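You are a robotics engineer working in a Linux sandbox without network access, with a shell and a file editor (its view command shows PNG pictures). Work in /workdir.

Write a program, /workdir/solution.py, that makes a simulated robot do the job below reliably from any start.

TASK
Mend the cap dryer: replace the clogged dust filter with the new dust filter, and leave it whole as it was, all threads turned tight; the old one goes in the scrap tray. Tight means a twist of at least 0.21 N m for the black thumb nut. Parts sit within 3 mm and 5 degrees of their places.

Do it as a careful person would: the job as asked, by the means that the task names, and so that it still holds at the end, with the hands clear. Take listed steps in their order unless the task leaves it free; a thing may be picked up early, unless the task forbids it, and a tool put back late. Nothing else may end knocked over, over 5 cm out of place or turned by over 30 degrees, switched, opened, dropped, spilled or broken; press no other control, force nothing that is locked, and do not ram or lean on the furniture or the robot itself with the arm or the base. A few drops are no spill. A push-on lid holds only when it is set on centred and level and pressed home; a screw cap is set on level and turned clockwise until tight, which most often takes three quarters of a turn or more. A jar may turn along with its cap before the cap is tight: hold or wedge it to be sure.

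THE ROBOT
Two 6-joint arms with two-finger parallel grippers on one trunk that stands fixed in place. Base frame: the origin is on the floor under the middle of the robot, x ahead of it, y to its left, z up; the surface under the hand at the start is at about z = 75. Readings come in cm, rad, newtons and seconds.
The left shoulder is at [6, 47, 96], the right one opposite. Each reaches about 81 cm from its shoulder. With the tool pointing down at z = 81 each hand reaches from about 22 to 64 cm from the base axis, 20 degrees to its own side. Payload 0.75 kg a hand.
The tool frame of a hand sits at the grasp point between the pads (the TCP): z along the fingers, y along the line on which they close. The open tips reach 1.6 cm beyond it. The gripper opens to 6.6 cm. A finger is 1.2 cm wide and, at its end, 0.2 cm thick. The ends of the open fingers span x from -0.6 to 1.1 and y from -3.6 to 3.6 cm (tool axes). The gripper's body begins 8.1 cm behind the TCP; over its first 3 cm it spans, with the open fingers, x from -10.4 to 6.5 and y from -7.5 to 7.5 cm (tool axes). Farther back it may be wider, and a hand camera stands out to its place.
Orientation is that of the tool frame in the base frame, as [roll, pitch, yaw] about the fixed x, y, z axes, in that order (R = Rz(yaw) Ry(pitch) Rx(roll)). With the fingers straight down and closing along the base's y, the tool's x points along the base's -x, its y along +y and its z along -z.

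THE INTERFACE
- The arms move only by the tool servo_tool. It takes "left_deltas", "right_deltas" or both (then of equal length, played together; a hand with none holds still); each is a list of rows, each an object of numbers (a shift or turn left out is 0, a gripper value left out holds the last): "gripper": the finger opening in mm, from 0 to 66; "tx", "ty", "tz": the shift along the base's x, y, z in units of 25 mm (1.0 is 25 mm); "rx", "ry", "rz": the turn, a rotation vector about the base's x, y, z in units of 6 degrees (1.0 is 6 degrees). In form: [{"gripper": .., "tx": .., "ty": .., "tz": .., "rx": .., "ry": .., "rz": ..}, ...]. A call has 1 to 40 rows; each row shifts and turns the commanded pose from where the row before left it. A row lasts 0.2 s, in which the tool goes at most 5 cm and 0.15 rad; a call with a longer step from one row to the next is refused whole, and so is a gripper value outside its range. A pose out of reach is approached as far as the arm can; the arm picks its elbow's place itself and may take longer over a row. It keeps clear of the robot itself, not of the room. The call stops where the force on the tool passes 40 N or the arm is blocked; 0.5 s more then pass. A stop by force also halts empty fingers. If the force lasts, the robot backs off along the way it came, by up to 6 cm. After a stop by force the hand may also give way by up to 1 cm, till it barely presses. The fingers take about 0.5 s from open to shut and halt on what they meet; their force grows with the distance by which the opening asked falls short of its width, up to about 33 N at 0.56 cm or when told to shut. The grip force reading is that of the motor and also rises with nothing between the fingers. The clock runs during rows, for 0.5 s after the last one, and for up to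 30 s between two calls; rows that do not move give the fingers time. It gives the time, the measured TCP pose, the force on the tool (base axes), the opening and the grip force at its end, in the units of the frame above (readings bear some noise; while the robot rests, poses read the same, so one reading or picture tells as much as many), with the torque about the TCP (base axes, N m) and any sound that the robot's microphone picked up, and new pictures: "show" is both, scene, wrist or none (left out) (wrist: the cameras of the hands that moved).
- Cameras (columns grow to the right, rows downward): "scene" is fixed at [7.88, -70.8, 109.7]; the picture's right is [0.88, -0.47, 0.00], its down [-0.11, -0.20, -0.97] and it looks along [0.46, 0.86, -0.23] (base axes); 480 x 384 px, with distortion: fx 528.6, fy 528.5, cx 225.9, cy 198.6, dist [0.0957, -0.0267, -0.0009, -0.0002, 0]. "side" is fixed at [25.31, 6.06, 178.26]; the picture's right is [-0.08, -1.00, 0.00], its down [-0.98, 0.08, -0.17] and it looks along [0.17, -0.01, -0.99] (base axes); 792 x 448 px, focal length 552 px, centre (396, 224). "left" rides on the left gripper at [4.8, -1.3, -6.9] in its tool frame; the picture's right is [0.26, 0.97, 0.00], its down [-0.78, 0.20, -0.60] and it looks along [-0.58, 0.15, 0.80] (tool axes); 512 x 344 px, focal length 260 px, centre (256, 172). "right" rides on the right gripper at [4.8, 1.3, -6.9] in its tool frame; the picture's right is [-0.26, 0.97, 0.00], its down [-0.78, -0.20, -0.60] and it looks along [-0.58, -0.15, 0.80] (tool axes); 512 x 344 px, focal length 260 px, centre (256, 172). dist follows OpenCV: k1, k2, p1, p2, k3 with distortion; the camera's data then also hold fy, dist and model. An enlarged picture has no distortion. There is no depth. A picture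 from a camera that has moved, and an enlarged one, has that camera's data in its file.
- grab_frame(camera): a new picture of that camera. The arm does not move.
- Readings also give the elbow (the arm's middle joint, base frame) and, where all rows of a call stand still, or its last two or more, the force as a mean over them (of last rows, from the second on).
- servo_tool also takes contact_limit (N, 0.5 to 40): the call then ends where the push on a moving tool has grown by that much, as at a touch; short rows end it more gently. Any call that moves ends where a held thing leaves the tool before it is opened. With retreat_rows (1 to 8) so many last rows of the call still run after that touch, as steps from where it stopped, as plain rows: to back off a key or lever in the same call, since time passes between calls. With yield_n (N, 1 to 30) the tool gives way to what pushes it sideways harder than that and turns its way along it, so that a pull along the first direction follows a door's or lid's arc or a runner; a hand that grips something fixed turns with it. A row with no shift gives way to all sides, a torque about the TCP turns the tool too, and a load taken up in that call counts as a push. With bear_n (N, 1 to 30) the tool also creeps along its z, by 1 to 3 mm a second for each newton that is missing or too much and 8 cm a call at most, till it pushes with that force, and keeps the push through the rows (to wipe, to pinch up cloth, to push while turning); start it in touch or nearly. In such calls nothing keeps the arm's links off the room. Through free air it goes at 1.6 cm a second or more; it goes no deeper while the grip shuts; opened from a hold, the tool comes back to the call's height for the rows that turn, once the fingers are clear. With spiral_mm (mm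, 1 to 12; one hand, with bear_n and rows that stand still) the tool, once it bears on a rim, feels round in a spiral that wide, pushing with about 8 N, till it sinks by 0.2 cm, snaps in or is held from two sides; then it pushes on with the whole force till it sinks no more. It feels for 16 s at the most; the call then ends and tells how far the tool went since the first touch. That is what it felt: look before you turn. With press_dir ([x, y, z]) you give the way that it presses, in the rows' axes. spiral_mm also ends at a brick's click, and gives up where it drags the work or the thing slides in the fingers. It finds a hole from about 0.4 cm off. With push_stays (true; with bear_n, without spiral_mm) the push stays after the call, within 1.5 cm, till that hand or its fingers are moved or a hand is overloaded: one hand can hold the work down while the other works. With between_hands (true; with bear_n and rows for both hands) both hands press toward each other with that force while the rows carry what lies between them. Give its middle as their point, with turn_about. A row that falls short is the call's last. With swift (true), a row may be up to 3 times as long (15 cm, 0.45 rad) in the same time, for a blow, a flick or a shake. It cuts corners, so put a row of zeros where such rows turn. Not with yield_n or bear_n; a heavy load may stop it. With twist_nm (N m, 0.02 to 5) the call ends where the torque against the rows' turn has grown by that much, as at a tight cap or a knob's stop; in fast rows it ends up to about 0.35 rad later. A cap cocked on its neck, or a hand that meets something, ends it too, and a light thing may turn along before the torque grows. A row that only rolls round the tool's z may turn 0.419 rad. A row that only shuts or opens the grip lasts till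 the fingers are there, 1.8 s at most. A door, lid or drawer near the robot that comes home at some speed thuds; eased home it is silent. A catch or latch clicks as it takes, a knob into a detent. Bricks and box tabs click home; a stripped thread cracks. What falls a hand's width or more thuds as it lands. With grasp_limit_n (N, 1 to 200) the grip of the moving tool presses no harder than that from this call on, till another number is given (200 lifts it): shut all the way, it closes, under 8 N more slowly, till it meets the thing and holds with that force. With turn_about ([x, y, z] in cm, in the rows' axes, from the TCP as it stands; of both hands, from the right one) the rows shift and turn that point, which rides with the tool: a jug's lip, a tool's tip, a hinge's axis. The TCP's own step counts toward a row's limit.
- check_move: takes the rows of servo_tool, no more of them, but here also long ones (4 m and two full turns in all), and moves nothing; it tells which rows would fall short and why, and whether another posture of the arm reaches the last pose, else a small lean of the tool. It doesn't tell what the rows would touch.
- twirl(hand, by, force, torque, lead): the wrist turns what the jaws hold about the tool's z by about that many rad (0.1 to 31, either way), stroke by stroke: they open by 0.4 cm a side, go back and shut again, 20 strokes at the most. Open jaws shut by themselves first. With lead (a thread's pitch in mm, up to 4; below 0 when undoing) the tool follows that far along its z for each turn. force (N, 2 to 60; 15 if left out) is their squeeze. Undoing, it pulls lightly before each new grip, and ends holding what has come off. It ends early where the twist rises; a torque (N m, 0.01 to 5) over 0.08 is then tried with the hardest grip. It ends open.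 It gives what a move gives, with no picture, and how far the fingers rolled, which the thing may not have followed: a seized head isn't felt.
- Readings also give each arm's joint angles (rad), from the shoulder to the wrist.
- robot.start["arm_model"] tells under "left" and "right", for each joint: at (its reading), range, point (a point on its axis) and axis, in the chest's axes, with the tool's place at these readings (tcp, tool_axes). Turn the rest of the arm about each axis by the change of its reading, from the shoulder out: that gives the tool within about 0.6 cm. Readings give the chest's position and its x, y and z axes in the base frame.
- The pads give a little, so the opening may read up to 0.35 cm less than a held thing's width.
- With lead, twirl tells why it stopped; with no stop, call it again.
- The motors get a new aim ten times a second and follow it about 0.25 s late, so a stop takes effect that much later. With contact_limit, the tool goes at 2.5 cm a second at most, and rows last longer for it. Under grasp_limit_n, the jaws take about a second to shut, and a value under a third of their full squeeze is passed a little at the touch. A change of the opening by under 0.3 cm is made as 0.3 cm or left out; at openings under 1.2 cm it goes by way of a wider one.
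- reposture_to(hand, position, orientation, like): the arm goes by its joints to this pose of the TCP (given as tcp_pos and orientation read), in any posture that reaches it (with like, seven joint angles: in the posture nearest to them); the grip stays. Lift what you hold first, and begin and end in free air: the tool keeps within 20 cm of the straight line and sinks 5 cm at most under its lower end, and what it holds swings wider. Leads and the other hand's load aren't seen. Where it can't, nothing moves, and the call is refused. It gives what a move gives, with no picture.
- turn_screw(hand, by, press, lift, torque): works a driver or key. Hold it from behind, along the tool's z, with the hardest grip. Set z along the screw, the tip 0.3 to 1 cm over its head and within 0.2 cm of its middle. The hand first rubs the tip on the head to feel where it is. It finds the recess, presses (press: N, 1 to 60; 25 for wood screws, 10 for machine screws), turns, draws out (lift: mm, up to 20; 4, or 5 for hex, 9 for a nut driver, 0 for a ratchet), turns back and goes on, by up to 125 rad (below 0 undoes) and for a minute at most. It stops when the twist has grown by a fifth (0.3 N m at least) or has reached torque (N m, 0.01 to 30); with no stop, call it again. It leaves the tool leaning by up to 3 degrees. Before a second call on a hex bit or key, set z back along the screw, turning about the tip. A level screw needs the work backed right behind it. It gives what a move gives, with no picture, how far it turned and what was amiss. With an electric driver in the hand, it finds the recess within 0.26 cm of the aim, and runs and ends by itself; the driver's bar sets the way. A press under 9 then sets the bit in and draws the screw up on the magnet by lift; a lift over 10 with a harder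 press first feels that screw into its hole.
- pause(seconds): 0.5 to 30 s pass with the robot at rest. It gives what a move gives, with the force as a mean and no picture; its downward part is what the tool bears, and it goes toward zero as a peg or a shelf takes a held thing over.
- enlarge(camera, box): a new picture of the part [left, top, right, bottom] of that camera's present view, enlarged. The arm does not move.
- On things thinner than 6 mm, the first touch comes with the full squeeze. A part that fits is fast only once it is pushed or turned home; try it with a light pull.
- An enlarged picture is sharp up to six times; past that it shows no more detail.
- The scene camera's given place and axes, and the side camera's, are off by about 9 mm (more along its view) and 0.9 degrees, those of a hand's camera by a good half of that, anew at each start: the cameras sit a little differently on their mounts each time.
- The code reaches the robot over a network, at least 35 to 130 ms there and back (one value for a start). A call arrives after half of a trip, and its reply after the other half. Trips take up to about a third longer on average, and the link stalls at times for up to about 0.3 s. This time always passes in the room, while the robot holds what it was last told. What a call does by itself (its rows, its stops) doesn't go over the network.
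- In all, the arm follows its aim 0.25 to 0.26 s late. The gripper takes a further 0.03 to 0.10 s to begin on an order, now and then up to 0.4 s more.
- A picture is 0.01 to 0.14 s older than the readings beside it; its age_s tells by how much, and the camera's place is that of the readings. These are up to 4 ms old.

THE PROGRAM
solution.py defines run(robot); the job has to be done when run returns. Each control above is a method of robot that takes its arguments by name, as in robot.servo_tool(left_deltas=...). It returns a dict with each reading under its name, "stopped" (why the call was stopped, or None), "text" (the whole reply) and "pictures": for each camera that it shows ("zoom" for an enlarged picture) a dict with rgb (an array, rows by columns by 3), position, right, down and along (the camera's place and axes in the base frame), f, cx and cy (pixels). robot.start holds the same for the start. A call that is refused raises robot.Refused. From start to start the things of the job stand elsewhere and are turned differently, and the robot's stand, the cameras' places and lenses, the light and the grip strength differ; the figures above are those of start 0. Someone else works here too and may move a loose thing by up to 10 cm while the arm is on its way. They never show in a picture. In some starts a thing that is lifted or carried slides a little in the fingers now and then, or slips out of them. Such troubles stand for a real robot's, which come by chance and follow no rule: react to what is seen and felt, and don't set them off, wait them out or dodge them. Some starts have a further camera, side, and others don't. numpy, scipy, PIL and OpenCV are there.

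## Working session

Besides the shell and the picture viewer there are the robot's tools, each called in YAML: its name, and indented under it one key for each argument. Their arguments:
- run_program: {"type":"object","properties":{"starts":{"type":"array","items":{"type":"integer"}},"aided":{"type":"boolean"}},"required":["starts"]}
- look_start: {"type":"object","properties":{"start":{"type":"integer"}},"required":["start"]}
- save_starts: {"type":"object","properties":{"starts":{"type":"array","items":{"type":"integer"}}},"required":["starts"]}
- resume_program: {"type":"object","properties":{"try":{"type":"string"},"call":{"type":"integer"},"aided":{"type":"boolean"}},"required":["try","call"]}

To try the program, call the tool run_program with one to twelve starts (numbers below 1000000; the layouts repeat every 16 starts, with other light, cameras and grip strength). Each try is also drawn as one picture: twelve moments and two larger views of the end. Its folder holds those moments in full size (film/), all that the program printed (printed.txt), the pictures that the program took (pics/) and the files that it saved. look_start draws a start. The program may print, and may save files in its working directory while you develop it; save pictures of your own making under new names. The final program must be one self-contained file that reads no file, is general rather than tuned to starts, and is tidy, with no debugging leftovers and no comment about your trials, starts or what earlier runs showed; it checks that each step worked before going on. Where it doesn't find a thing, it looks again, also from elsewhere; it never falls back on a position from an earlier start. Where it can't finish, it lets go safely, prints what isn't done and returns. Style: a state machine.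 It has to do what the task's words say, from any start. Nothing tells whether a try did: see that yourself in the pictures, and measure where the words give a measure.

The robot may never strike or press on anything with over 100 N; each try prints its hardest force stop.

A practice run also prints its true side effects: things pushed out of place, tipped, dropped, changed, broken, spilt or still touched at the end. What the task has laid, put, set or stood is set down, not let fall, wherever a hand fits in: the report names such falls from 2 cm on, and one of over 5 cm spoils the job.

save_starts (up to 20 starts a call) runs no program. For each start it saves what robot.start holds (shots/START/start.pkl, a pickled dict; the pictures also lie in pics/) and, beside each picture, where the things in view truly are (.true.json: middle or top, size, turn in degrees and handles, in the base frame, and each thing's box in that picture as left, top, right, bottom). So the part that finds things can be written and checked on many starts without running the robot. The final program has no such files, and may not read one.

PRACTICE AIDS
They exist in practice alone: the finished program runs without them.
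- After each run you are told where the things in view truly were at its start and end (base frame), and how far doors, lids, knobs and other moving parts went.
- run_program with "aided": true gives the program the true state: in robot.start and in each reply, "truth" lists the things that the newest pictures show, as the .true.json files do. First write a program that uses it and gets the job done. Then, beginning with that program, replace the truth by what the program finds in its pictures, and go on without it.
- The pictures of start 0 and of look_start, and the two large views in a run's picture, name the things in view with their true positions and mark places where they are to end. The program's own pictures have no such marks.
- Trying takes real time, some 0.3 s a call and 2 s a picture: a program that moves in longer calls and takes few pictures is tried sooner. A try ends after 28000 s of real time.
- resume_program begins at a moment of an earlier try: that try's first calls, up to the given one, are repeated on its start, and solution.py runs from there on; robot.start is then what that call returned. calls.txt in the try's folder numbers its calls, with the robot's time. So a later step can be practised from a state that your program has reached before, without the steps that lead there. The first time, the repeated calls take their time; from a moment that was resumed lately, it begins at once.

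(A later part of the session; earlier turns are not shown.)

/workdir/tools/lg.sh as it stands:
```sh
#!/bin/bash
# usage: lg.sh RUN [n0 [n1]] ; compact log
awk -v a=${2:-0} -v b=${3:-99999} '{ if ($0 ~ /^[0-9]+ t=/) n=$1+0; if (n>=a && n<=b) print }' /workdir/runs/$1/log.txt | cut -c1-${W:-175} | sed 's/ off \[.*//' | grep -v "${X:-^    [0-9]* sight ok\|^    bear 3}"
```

```bash
cd /workdir; X='^    [0-9]* sight ok\|^    bear 3\|inspect_hold\|find_loose\|CHOOSE\|genexpr' W=190 tools/lg.sh 038_start17
```

```text
0 t=0 real=0 SURVEY dome cage 
    mount 0.92 [-0.52 -0.1   0.4 ] [ 0.2 -0.3 -0.1]
    12 find_dryer 0.64/260 [ 0.4  -0.05 -0.56] [-0.4 -1.1  4.4] at [45.72 14.55 75.24] tilt 3.6 1.1s
    12 find_dryer 0.29/127 [ 1.18  0.25 -0.05] [-0.2 -2.3 -5. ] at [43.62 14.48 75.75] tilt 7.2 1.3s
    12 find_dryer 0.21/75 [ 0.03  0.57 -0.05] [1.1 0.4 7.2] at [47.13 11.58 75.75] tilt 6.1 0.9s
    mount 0.91 [-0.41 -0.38  0.73] [ 0.  -0.1 -0.4]
28 t=49 real=44 PLAN dome cage 
29 t=66 real=52 APPROACH dome cage left -> BOARD lean 10
35 t=78 real=65 GRASP dome cage 
42 t=89 real=73 LIFT dome cage 
46 t=94 real=78 CARRY dome cage 
49 t=106 real=88 SET_DOWN dome cage 
    pressed [-0.03  0.01 -0.56] [ 0. -0.  0.] part in dryer [-2.81 16.32  0.01] F [ 1.8 -4.3  6.7] 4.3s
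54 t=113 real=96 RELEASE dome cage 
59 t=117 real=100 UNSCREW first thumb nut 
    strokes left lean 11
    wind [-0.4  3.  40.   0. ]  out 0.19 rise 0.00 nut-axis [-0.15 -0.06  0.14] [ 0.11 -0.13 -0.29] droop 0.19 t 154 [46.0, 4.2, 82.5] -20.0 
    wind [-0.8]  out 0.69 rise 0.00 nut-axis [ 0.05 -0.33 -0.09] [ 0.05 -0.33 -0.09] droop 0.19 t 174 [45.8, 4.1, 82.6] 162.0 
    wind [-0.8]  out 1.19 rise 0.04 nut-axis [ 0.11 -0.24  0.02] [ 0.11 -0.24  0.02] droop 0.31 t 203 [46.1, 4.2, 82.6] -13.0 
    wind [-0.8]  out 1.69 rise 0.10 nut-axis [-0.12  0.24  0.31] [-0.   -0.18 -0.3 ] droop 0.29 t 219 [45.9, 4.1, 82.7] 164.0 
    wind [-0.8]  out 2.19 rise 0.14 nut-axis [-0.05 -0.11 -0.04] [-0.05 -0.11 -0.04] droop 0.39 t 238 [46.7, 4.2, 82.7] -21.0 
    wind [-0.8]  out 2.69 rise 0.22 nut-axis [-0.34  0.3   0.29] [-0.34  0.3   0.29] droop 0.40 t 252 [45.9, 4.1, 82.8] 165.0 
    wind [-0.8]  out 3.19 rise 0.28 nut-axis [ 0.14 -0.17  0.11] [ 0.03 -0.55 -0.18] droop 0.36 t 268 [46.1, 4.1, 82.8] -20.0 
    wind [-0.8]  out 3.69 rise 0.29 nut-axis [-0.19 -0.11 -0.07] [-0.19 -0.11 -0.07] droop 0.32 t 283 [46.1, 4.1, 82.9] 164.0 
    wind [-0.8]  out 4.19 rise 0.34 nut-axis [-0.2  -0.24 -0.02] [-0.2  -0.24 -0.02] droop 0.54 t 297 [46.1, 4.1, 82.9] -18.0 
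    wind [-0.8]  out 4.69 rise 0.38 nut-axis [-0.26 -0.26  0.47] [-0.13 -0.29 -0.05] droop 0.45 t 313 [46.0, 4.0, 83.0] 163.0 
    wind [-0.8]  out 5.19 rise 0.44 nut-axis [-0.31 -0.14 -0.12] [-0.3  -0.42  0.53] droop 0.57 t 330 [46.3, 4.0, 83.0] -16.0 
    wind [-0.8]  out 5.69 rise 0.48 nut-axis [-0.3  -0.28  0.26] [-0.3  -0.28  0.26] droop 0.57 t 344 [46.1, 4.0, 83.1] 165.0 
130 t=344 real=324 DRAW_OFF first thumb nut 
    wind [-0.8  1. ] {'play': 0.3, 'keep_hold': True} out 5.81 rise 0.53 nut-axis [-0.28 -0.2   0.05] [-0.28 -0.2   0.05] droop 0.57 t 350 [46.0, 4.1, 83.4] -149.0 
    137 hangs True rise 0.79 ['0.76/48 d=0.82', '0.76/48 d=0.92', '0.77/49 d=0.95'] Fz -8.1
139 t=358 real=342 DRAW_OFF first thumb nut 
    wind [-0.8  1. ] {'play': 0.3, 'keep_hold': True} out 5.94 rise 0.70 nut-axis [-0.48  0.18  0.1 ] [-0.38 -0.35  0.42] droop 0.57 t 366 [45.8, 3.8, 83.1] -108.0 
    150 hangs True rise 0.46 ['0.79/64 d=0.46', '0.79/64 d=0.46', '0.74/60 d=0.51'] Fz -6.7
152 t=374 real=364 DRAW_OFF first thumb nut 
    wind [-0.8  1. ] {'play': 0.3, 'keep_hold': True} out 6.06 rise 0.70 nut-axis [-0.29  0.34 -0.55] [-0.36 -0.35  0.25] droop 0.57 t 382 [45.9, 3.8, 83.4] -62.0 
    162 hangs False rise 1.15 ['0.74/65 d=0.11', '0.76/67 d=0.12', '0.56/47 d=0.34'] Fz -4.7
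    166 hangs False rise 2.28 ['0.70/67 d=0.10', '0.70/67 d=0.10', '0.45/30 d=2.10'] Fz -1.8
170 t=395 real=389 CARRY first thumb nut 
172 t=404 real=397 SET_DOWN first thumb nut 
    pressed [ 0.07 -0.19 -0.46] [-0.3 -0.2 -0.1] part in dryer [-14.16  20.28   0.22] F [-2.8  8.4  6.6] 4.3s
177 t=411 real=404 RELEASE first thumb nut 
182 t=415 real=409 UNSCREW second thumb nut 
    strokes left lean 11
    wind [-0.4  3.  40.   0. ]  out 0.19 rise 0.00 nut-axis [ 0.03 -0.02 -0.08] [0.08 0.02 0.03] droop 0.14 t 455 [44.5, 20.2, 82.5] -23.0 
    wind [-0.8]  out 0.69 rise 0.00 nut-axis [-0.09 -0.06 -0.11] [0.01 0.07 0.02] droop 0.18 t 472 [44.2, 20.2, 82.6] 143.0 
    wind [-0.8]  out 1.19 rise 0.00 nut-axis [-0.05 -0.07  0.08] [-0.05 -0.07  0.08] droop 0.19 t 487 [44.3, 20.2, 82.6] -37.0 
    wind [-0.8]  out 1.69 rise 0.06 nut-axis [-0.12 -0.03  0.09] [-0.12 -0.03  0.09] droop 0.20 t 502 [44.3, 20.2, 82.7] 145.0 
    wind [-0.8]  out 2.19 rise 0.10 nut-axis [ 0.03 -0.05  0.05] [ 0.03 -0.05  0.05] droop 0.14 t 517 [44.5, 20.2, 82.7] -36.0 
    wind [-0.8]  out 2.69 rise 0.13 nut-axis [-0.23 -0.06 -0.1 ] [-0.23 -0.06 -0.1 ] droop 0.02 t 532 [44.5, 20.3, 82.8] 144.0 
    wind [-0.8]  out 3.19 rise 0.21 nut-axis [-0.1   0.02 -0.18] [-0.1   0.02 -0.18] droop 0.01 t 547 [44.5, 20.3, 82.8] -38.0 
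    wind [-0.8]  out 3.69 rise 0.25 nut-axis [-0.24 -0.17  0.03] [-0.24 -0.17  0.03] droop 0.01 t 563 [44.6, 20.3, 82.9] 144.0 
    wind [-0.8]  out 4.19 rise 0.29 nut-axis [0.01 0.05 0.05] [0.01 0.05 0.05] droop -0.01 t 578 [44.6, 20.3, 82.9] -38.0 
    wind [-0.8]  out 4.69 rise 0.34 nut-axis [-0.24 -0.05 -0.  ] [-0.24 -0.05 -0.  ] droop -0.09 t 592 [44.6, 20.3, 83.0] 141.0 
    wind [-0.8]  out 5.19 rise 0.37 nut-axis [-0.42 -0.08 -0.11] [-0.42 -0.08 -0.11] droop -0.13 t 608 [44.7, 20.3, 83.0] -37.0 
    wind [-0.8]  out 5.69 rise 0.46 nut-axis [-0.3  -0.06  0.01] [-0.3  -0.06  0.01] droop -0.12 t 624 [44.5, 20.4, 83.1] 141.0 
232 t=624 real=600 DRAW_OFF second thumb nut 
    wind [-0.8  1. ] {'play': 0.3, 'keep_hold': True} out 5.81 rise 0.49 nut-axis [-0.38 -0.2   0.05] [-0.38 -0.2   0.05] droop -0.12 t 629 [44.5, 20.4, 83.1] -172.0 
    240 hangs True rise 0.88 ['0.65/45 d=0.77', '0.77/54 d=0.78', '0.79/55 d=0.79'] Fz -14.8
242 t=637 real=621 DRAW_OFF second thumb nut 
    wind [-0.8  1. ] {'play': 0.3, 'keep_hold': True} out 5.94 rise 0.51 nut-axis [-0.14 -0.14  0.83] [-0.25 -0.01 -0.04] droop -0.12 t 645 [44.5, 20.7, 83.1] -125.0 
    252 hangs True rise 1.05 ['0.61/43 d=0.76', '0.79/53 d=0.93', '0.78/53 d=0.94'] Fz -15.1
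254 t=653 real=640 DRAW_OFF second thumb nut 
    wind [-0.8  1. ] {'play': 0.3, 'keep_hold': True} out 6.06 rise 0.53 nut-axis [-0.09 -0.3   0.97] [-0.27  0.01  0.01] droop -0.12 t 661 [44.6, 21.1, 83.2] -80.0 
    264 hangs False rise 1.12 ['0.75/56 d=-0.36', '0.71/55 d=0.04', '0.67/50 d=0.01'] Fz -6.5
    267 hangs False rise 2.48 ['0.68/52 d=-0.02', '0.39/30 d=0.47', '0.33/17 d=2.07'] Fz -5.7
271 t=672 real=661 CARRY second thumb nut 
274 t=682 real=669 SET_DOWN second thumb nut 
    pressed [ 0.13 -0.   -0.69] [-0.1 -0.1  0.1] part in dryer [ 8.94 18.1  -0.18] F [-2.2  2.   7.9] 4.3s
279 t=689 real=675 RELEASE second thumb nut 
284 t=693 real=678 PLAN air hood 
284 t=693 real=682 APPROACH air hood left -> BOARD lean 15
291 t=712 real=695 GRASP air hood 
297 t=720 real=702 LIFT air hood 
301 t=726 real=708 CARRY air hood 
305 t=742 real=719 SET_DOWN air hood 
    pressed [ 0.14 -0.11 -0.81] [-0.4 -0.1  0.3] part in dryer [-16.64   6.54   0.04] F [-3.7  5.5  2.2] 4.4s
310 t=749 real=727 RELEASE air hood 
315 t=754 real=731 PLAN filter guard 
315 t=754 real=732 APPROACH filter guard left -> BOARD lean 0
321 t=762 real=740 GRASP filter guard 
329 t=770 real=745 LIFT filter guard 
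334 t=775 real=752 CARRY filter guard 
337 t=787 real=760 SET_DOWN filter guard 
    pressed [ 0.09 -0.01 -0.57] [-0.1 -0.1 -0.1] part in dryer [13.99 -9.54 -0.02] F [ 1.2 -1.   7.3] 4.3s
342 t=794 real=768 RELEASE filter guard 
347 t=798 real=772 PLAN charcoal filter 
347 t=798 real=775 MAKE_ROOM charcoal filter 
347 t=798 real=775 PLAN dome cage 
349 t=809 real=780 APPROACH dome cage right -> BOARD lean 15
355 t=821 real=790 GRASP dome cage 
364 t=831 real=799 LIFT dome cage 
369 t=835 real=803 CARRY dome cage 
372 t=849 real=814 SET_DOWN dome cage 
    pressed [ 0.02  0.06 -0.63] [ 0.1 -0.2 -0.3] part in dryer [-28.83  16.6   -0.09] F [0.  1.  5.2] 4.5s
377 t=857 real=822 RELEASE dome cage 
382 t=861 real=828 PLAN charcoal filter 
383 t=866 real=830 APPROACH charcoal filter left -> BOARD lean 0
389 t=876 real=839 GRASP charcoal filter 
394 t=882 real=844 LIFT charcoal filter 
399 t=887 real=850 CARRY charcoal filter 
402 t=896 real=857 SET_DOWN charcoal filter 
    pressed [ 0.17 -0.15 -0.35] [-0.2 -0.3 -0. ] part in dryer [ 2.24 12.71 -0.05] F [-4.   5.3  5.7] 4.3s
407 t=903 real=864 RELEASE charcoal filter 
412 t=907 real=868 PLAN clogged dust filter 
412 t=907 real=870 APPROACH clogged dust filter left -> BOARD lean 0
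420 t=920 real=879 GRASP clogged dust filter 
427 t=928 real=883 LIFT clogged dust filter 
432 t=934 real=890 CARRY clogged dust filter 
436 t=948 real=900 SET_DOWN clogged dust filter 
    pressed [ 0.16 -0.21 -0.34] [-0.5 -0.3  0.1] part in dryer [-7.95 16.43 -0.05] F [-3.   4.8  5.5] 4.3s
441 t=956 real=909 RELEASE clogged dust filter 
446 t=960 real=913 PLAN clogged dust filter 
447 t=969 real=917 APPROACH clogged dust filter right -> TRAY lean 10
453 t=977 real=925 GRASP clogged dust filter 
461 t=986 real=930 LIFT clogged dust filter 
466 t=990 real=934 CARRY clogged dust filter 
469 t=1000 real=941 SET_DOWN clogged dust filter 
    pressed [ 0.12 -0.02 -0.4 ] [ 0.3 -0.8 -0.1] part in dryer [-37.05  -1.9    0.52] F [-1.4 -0.2  6.9] 5.1s
477 t=1011 real=953 RELEASE clogged dust filter 
482 t=1014 real=958 PLAN new dust filter 
483 t=1022 real=963 APPROACH new dust filter left -> DRYER lean 0
489 t=1029 real=969 GRASP new dust filter 
496 t=1037 real=973 LIFT new dust filter 
500 t=1040 real=977 CARRY new dust filter 
503 t=1049 real=983 SEAT new dust filter 
    steer [ 0.07 -0.14 -0.32] [-0.   0.  -0.1] -> [ 0.01 -0.03 -0.39] [ 0.2  0.1 -0.1] 1
    pressed [ 0.3  -0.2  -0.38] [-0.8 -1.  -0. ] part in dryer [-0.24 -0.32 11.52] F [ 3.7 -2.4 11.2] 4.5s
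    ! call 514 stopped in row 8 (left hand): it sank and bears again, or is held from two sides; the commanded pose is now the measured one []
    bear 4.0 4 t: 1071.5
    pressed [-0.15  0.13 -6.04] [0.1 0.4 0.5] part in dryer [-0.1  -0.17  5.48] F [ 4.3 -3.5  3.6] 10.7s
514 t=1072 real=1009 RELEASE new dust filter 
519 t=1075 real=1014 PLAN charcoal filter 
519 t=1075 real=1016 APPROACH charcoal filter left -> DRYER lean 0
525 t=1088 real=1024 GRASP charcoal filter 
532 t=1095 real=1029 LIFT charcoal filter 
536 t=1098 real=1032 CARRY charcoal filter 
539 t=1107 real=1037 SEAT charcoal filter 
    steer [ 0.14 -0.   -0.3 ] [ 0.1 -0.1 -0.3] -> [ 0.12 -0.02  0.11] [0.2 0.  0.1] 5
    pressed [ 0.2  -0.05 -3.42] [-0.4 -0.8  0.3] part in dryer [-0.06 -0.11  7.97] F [ 1.9 -1.6  7.2] 8.7s
555 t=1126 real=1056 RELEASE charcoal filter 
560 t=1130 real=1061 PLAN filter guard 
560 t=1130 real=1065 APPROACH filter guard left -> DRYER lean 10
568 t=1148 real=1077 GRASP filter guard 
576 t=1155 real=1081 LIFT filter guard 
580 t=1158 real=1085 CARRY filter guard 
583 t=1170 real=1092 SEAT filter guard 
    steer [-0.08 -0.06 -0.62] [ 0.1  0.2 -0. ] -> [-0.03 -0.03 -0.88] [-0.   0.   0.1] 4
    pressed [ 0.21 -0.11 -0.89] [-0.7 -0.8  0.2] part in dryer [-0.13 -0.26 11.49] F [ 2.4 -2.1  7.3] 4.3s
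    ! call 598 stopped in row 8 (left hand): it sank and bears again, or is held from two sides; the commanded pose is now the measured one []
    bear 4.0 4 t: 1190.1
    pressed [-0.17  0.08 -1.52] [-0.2  0.3  0.3] part in dryer [-0.05 -0.09  9.97] F [ 6.  -4.3  3.5] 5.6s
598 t=1190 real=1111 RELEASE filter guard 
603 t=1194 real=1115 PLAN air hood 
603 t=1194 real=1117 APPROACH air hood left -> DRYER lean 15
609 t=1205 real=1125 GRASP air hood 
619 t=1216 real=1131 LIFT air hood 
623 t=1219 real=1135 CARRY air hood 
627 t=1234 real=1144 SEAT air hood 
    steer [ 0.09 -0.01 -0.34] [0.1 0.1 0.3] -> [-0.   -0.05 -0.33] [0.1 0.2 0.2] 5
    pressed [-0.02 -0.12 -2.1 ] [-0.3 -0.6 -0.2] part in dryer [-0.15 -0.08  5.44] F [ 0.1 -1.5  7.3] 6.6s
643 t=1254 real=1161 RELEASE air hood 
648 t=1258 real=1165 PLAN second thumb nut 
648 t=1258 real=1167 APPROACH second thumb nut left -> DRYER lean 5
657 t=1278 real=1177 GRASP second thumb nut 
664 t=1284 real=1181 LIFT second thumb nut 
668 t=1288 real=1184 CARRY second thumb nut 
672 t=1301 real=1192 SEAT second thumb nut 
    steer [-0.12 -0.05 -0.38] [ 0.2 -0.2 -0.2] -> [-0.03  0.04 -0.4 ] [-0.1 -0.2  0.1] 2
    ! call 683 stopped in row 8 (left hand): it sank and bears again, or is held from two sides; the commanded pose is now the measured one []
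    bear 4.0 4 t: 1318.5
    pressed [-0.17 -0.02 -1.02] [ 0.1 -0.9  0.2] part in dryer [8.15 0.11 6.58] F [ 6.1 -3.4  5.1] 7.9s
683 t=1318 real=1211 RELEASE second thumb nut 
688 t=1322 real=1216 SCREW second thumb nut 
    strokes left lean 11
    wind [0.8 1. ] {'play': 0.0} out 6.08 rise 0.62 nut-axis [ 0.04 -0.17  0.13] [-0.06 -0.07  0.01] droop 0.20 t 1364 [44.4, 21.1, 83.1] -77.0 
    wind [0.8] {'play': 0.0} out 5.58 rise 0.60 nut-axis [ 0.08  0.04 -0.02] [ 0.08  0.04 -0.02] droop 0.09 t 1379 [44.4, 21.1, 83.0] 103.0 
    wind [0.8] {'play': 0.45} out 5.08 rise 0.56 nut-axis [-0.06  0.13 -0.25] [-0.06  0.13 -0.25] droop 0.13 t 1395 [44.2, 21.1, 83.0] -78.0 
    wind [0.8] {'play': 0.45} out 4.58 rise 0.48 nut-axis [-0.06 -0.09 -0.01] [-0.06 -0.09 -0.01] droop 0.04 t 1410 [44.3, 21.1, 82.9] 106.0 
    wind [0.8] {'play': 0.45} out 4.08 rise 0.47 nut-axis [ 0.1   0.41 -0.18] [-0.08  0.2  -0.07] droop -0.01 t 1426 [44.3, 21.1, 82.9] -74.0 
    wind [0.8] {'play': 0.45} out 3.58 rise 0.41 nut-axis [-0.18  0.25 -0.15] [-0.18  0.25 -0.15] droop -0.01 t 1442 [44.3, 21.1, 82.8] 105.0 
    wind [0.8] {'play': 0.45} out 3.08 rise 0.36 nut-axis [-0.05  0.24 -0.04] [-0.05  0.24 -0.04] droop -0.03 t 1457 [44.3, 21.1, 82.8] -78.0 
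    wind [0.8] {'play': 0.45} out 2.58 rise 0.30 nut-axis [-0.14  0.18 -0.08] [-0.14  0.18 -0.08] droop -0.03 t 1472 [44.3, 21.1, 82.7] 104.0 
    wind [0.8] {'play': 0.45} out 2.08 rise 0.25 nut-axis [ 0.09  0.16 -0.06] [ 0.09  0.16 -0.06] droop 0.04 t 1487 [44.2, 21.1, 82.7] -77.0 
    wind [0.8] {'play': 0.45} out 1.58 rise 0.21 nut-axis [0.02 0.01 0.11] [0.02 0.01 0.11] droop 0.01 t 1502 [44.3, 21.1, 82.6] 104.0 
    wind [0.8] {'play': 0.45} out 1.08 rise 0.16 nut-axis [-0.15  0.23 -0.11] [-0.15  0.23 -0.11] droop -0.01 t 1517 [44.3, 21.1, 82.6] -72.0 
    wind [0.8] {'play': 0.45} out 0.58 rise 0.11 nut-axis [-0.08  0.16 -0.11] [-0.08  0.16 -0.11] droop -0.03 t 1532 [44.3, 21.1, 82.5] 106.0 
    wind [0.8] {'play': 0.45} out 0.08 rise 0.07 nut-axis [ 0.05  0.19 -0.07] [ 0.05  0.19 -0.07] droop -0.09 t 1548 [44.3, 21.1, 82.5] -50.0 
    wind [0.8] {'play': 0.45} out -0.42 rise 0.01 nut-axis [-0.2   0.18 -0.17] [-0.2   0.18 -0.17] droop -0.10 t 1562 [44.3, 21.1, 82.5] -55.0 
747 t=1562 real=1415 TIGHTEN second thumb nut 
    wrench () 0.21942444582391601
    wrench () 0.23445162256974414
    wrench () 0.2311063021620671
    wrench () 0.19317232005239485
    wrench () 0.26163024699882176
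    wrench () 0.3004914947181505
849 t=1663 real=1515 PLAN first thumb nut 
849 t=1663 real=1516 APPROACH first thumb nut left -> DRYER lean 10
857 t=1678 real=1526 GRASP first thumb nut 
863 t=1683 real=1530 LIFT first thumb nut 
868 t=1687 real=1533 CARRY first thumb nut 
871 t=1694 real=1539 SEAT first thumb nut 
    steer [ 0.09  0.02 -0.33] [-0.  -0.1  0.2] -> [-0.   -0.04  0.04] [-0.1  0.3 -0.2] 4
    ! call 883 stopped in row 8 (left hand): it sank and bears again, or is held from two sides; the commanded pose is now the measured one []
    bear 4.0 4 t: 1717.0
    pressed [-0.08  0.08 -0.44] [ 1.2 -0.6 -2.2] part in dryer [-8.04  0.03  6.73] F [-4.1  3.7  0.5] 11.8s
883 t=1717 real=1566 RELEASE first thumb nut 
888 t=1721 real=1571 SCREW first thumb nut 
    strokes left lean 11
    wind [0.8 1. ] {'play': 0.0} out 6.08 rise 0.62 nut-axis [-0.07  0.06  0.31] [-0.1   0.1   0.11] droop 0.23 t 1754 [45.9, 4.9, 83.1] 145.0 
    wind [0.8] {'play': 0.0} out 5.58 rise 0.62 nut-axis [ 0.09 -0.11  0.05] [-0.17 -0.04  0.12] droop 0.26 t 1770 [45.7, 4.9, 83.0] -36.0 
    wind [0.8] {'play': 0.45} out 5.08 rise 0.55 nut-axis [-0.02 -0.06 -0.03] [-0.02 -0.06 -0.03] droop 0.23 t 1784 [45.6, 4.9, 83.0] 143.0 
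    wind [0.8] {'play': 0.45} out 4.58 rise 0.55 nut-axis [-0.01 -0.4  -0.06] [-0.01 -0.4  -0.06] droop 0.21 t 1797 [45.5, 4.9, 82.9] -42.0 
    wind [0.8] {'play': 0.45} out 4.08 rise 0.49 nut-axis [ 0.14 -0.29 -0.09] [ 0.14 -0.29 -0.09] droop 0.10 t 1811 [45.5, 4.9, 82.9] 129.0 
    wind [0.8] {'play': 0.45} out 3.58 rise 0.43 nut-axis [ 0.35 -0.23 -0.29] [ 0.02 -0.14  0.22] droop 0.15 t 1827 [45.7, 5.0, 82.8] -35.0 
    wind [0.8] {'play': 0.45} out 3.08 rise 0.39 nut-axis [ 0.1  -0.37  0.06] [ 0.1  -0.37  0.06] droop 0.18 t 1840 [45.7, 5.0, 82.8] 140.0 
    wind [0.8] {'play': 0.45} out 2.58 rise 0.33 nut-axis [-0.01 -0.15  0.03] [-0.01 -0.15  0.03] droop 0.20 t 1854 [45.5, 5.0, 82.7] -49.0 
    wind [0.8] {'play': 0.45} out 2.08 rise 0.28 nut-axis [ 0.22 -0.32 -0.03] [ 0.22 -0.32 -0.03] droop 0.21 t 1868 [45.6, 5.0, 82.7] 118.0 
    wind [0.8] {'play': 0.45} out 1.58 rise 0.24 nut-axis [ 0.12 -0.26 -0.02] [ 0.12 -0.26 -0.02] droop 0.17 t 1883 [45.7, 5.0, 82.6] -62.0 
    wind [0.8] {'play': 0.45} out 1.08 rise 0.19 nut-axis [ 0.13 -0.12 -0.15] [ 0.13 -0.12 -0.15] droop 0.08 t 1897 [45.7, 5.1, 82.6] 118.0 
    wind [0.8] {'play': 0.45} out 0.58 rise 0.12 nut-axis [ 0.15 -0.29 -0.24] [ 0.13 -0.2  -0.05] droop 0.07 t 1914 [45.5, 5.1, 82.5] -61.0 
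    wind [0.8] {'play': 0.45} out 0.08 rise 0.08 nut-axis [ 0.19 -0.2  -0.06] [ 0.19 -0.2  -0.06] droop -0.11 t 1928 [45.3, 5.3, 82.5] 179.0 
    wind [0.8] {'play': 0.45} out -0.42 rise 0.06 nut-axis [ 0.89 -0.62 -0.4 ] [ 0.36 -0.34 -0.1 ] droop -0.17 t 1944 [44.6, 5.5, 82.5] 167.0 
956 t=1944 real=1784 TIGHTEN first thumb nut 
    wrench () 0.3905036960428582
973 t=1962 real=1817 PLAN dome cage 
973 t=1962 real=1818 APPROACH dome cage left -> DRYER lean 35
980 t=1975 real=1829 GRASP dome cage 
988 t=1984 real=1837 LIFT dome cage 
993 t=1989 real=1843 CARRY dome cage 
997 t=2006 real=1855 SEAT dome cage 
    steer [-0.03 -0.07 -0.32] [0.  0.3 0.1] -> [ 0.02  0.03 -0.02] [ 0.2  0.1 -0.1] 3
    pressed [ 0.03  0.04 -1.86] [-0.1 -0.8 -0.5] part in dryer [-0.03 -0.13 13.36] F [ 1.1 -1.7  6. ] 6.4s
1013 t=2028 real=1880 RELEASE dome cage 
1018 t=2034 real=1888 FINISH  
The new dust filter is in, the dryer is whole with both nuts tight, and the old filter is in the tray.
```

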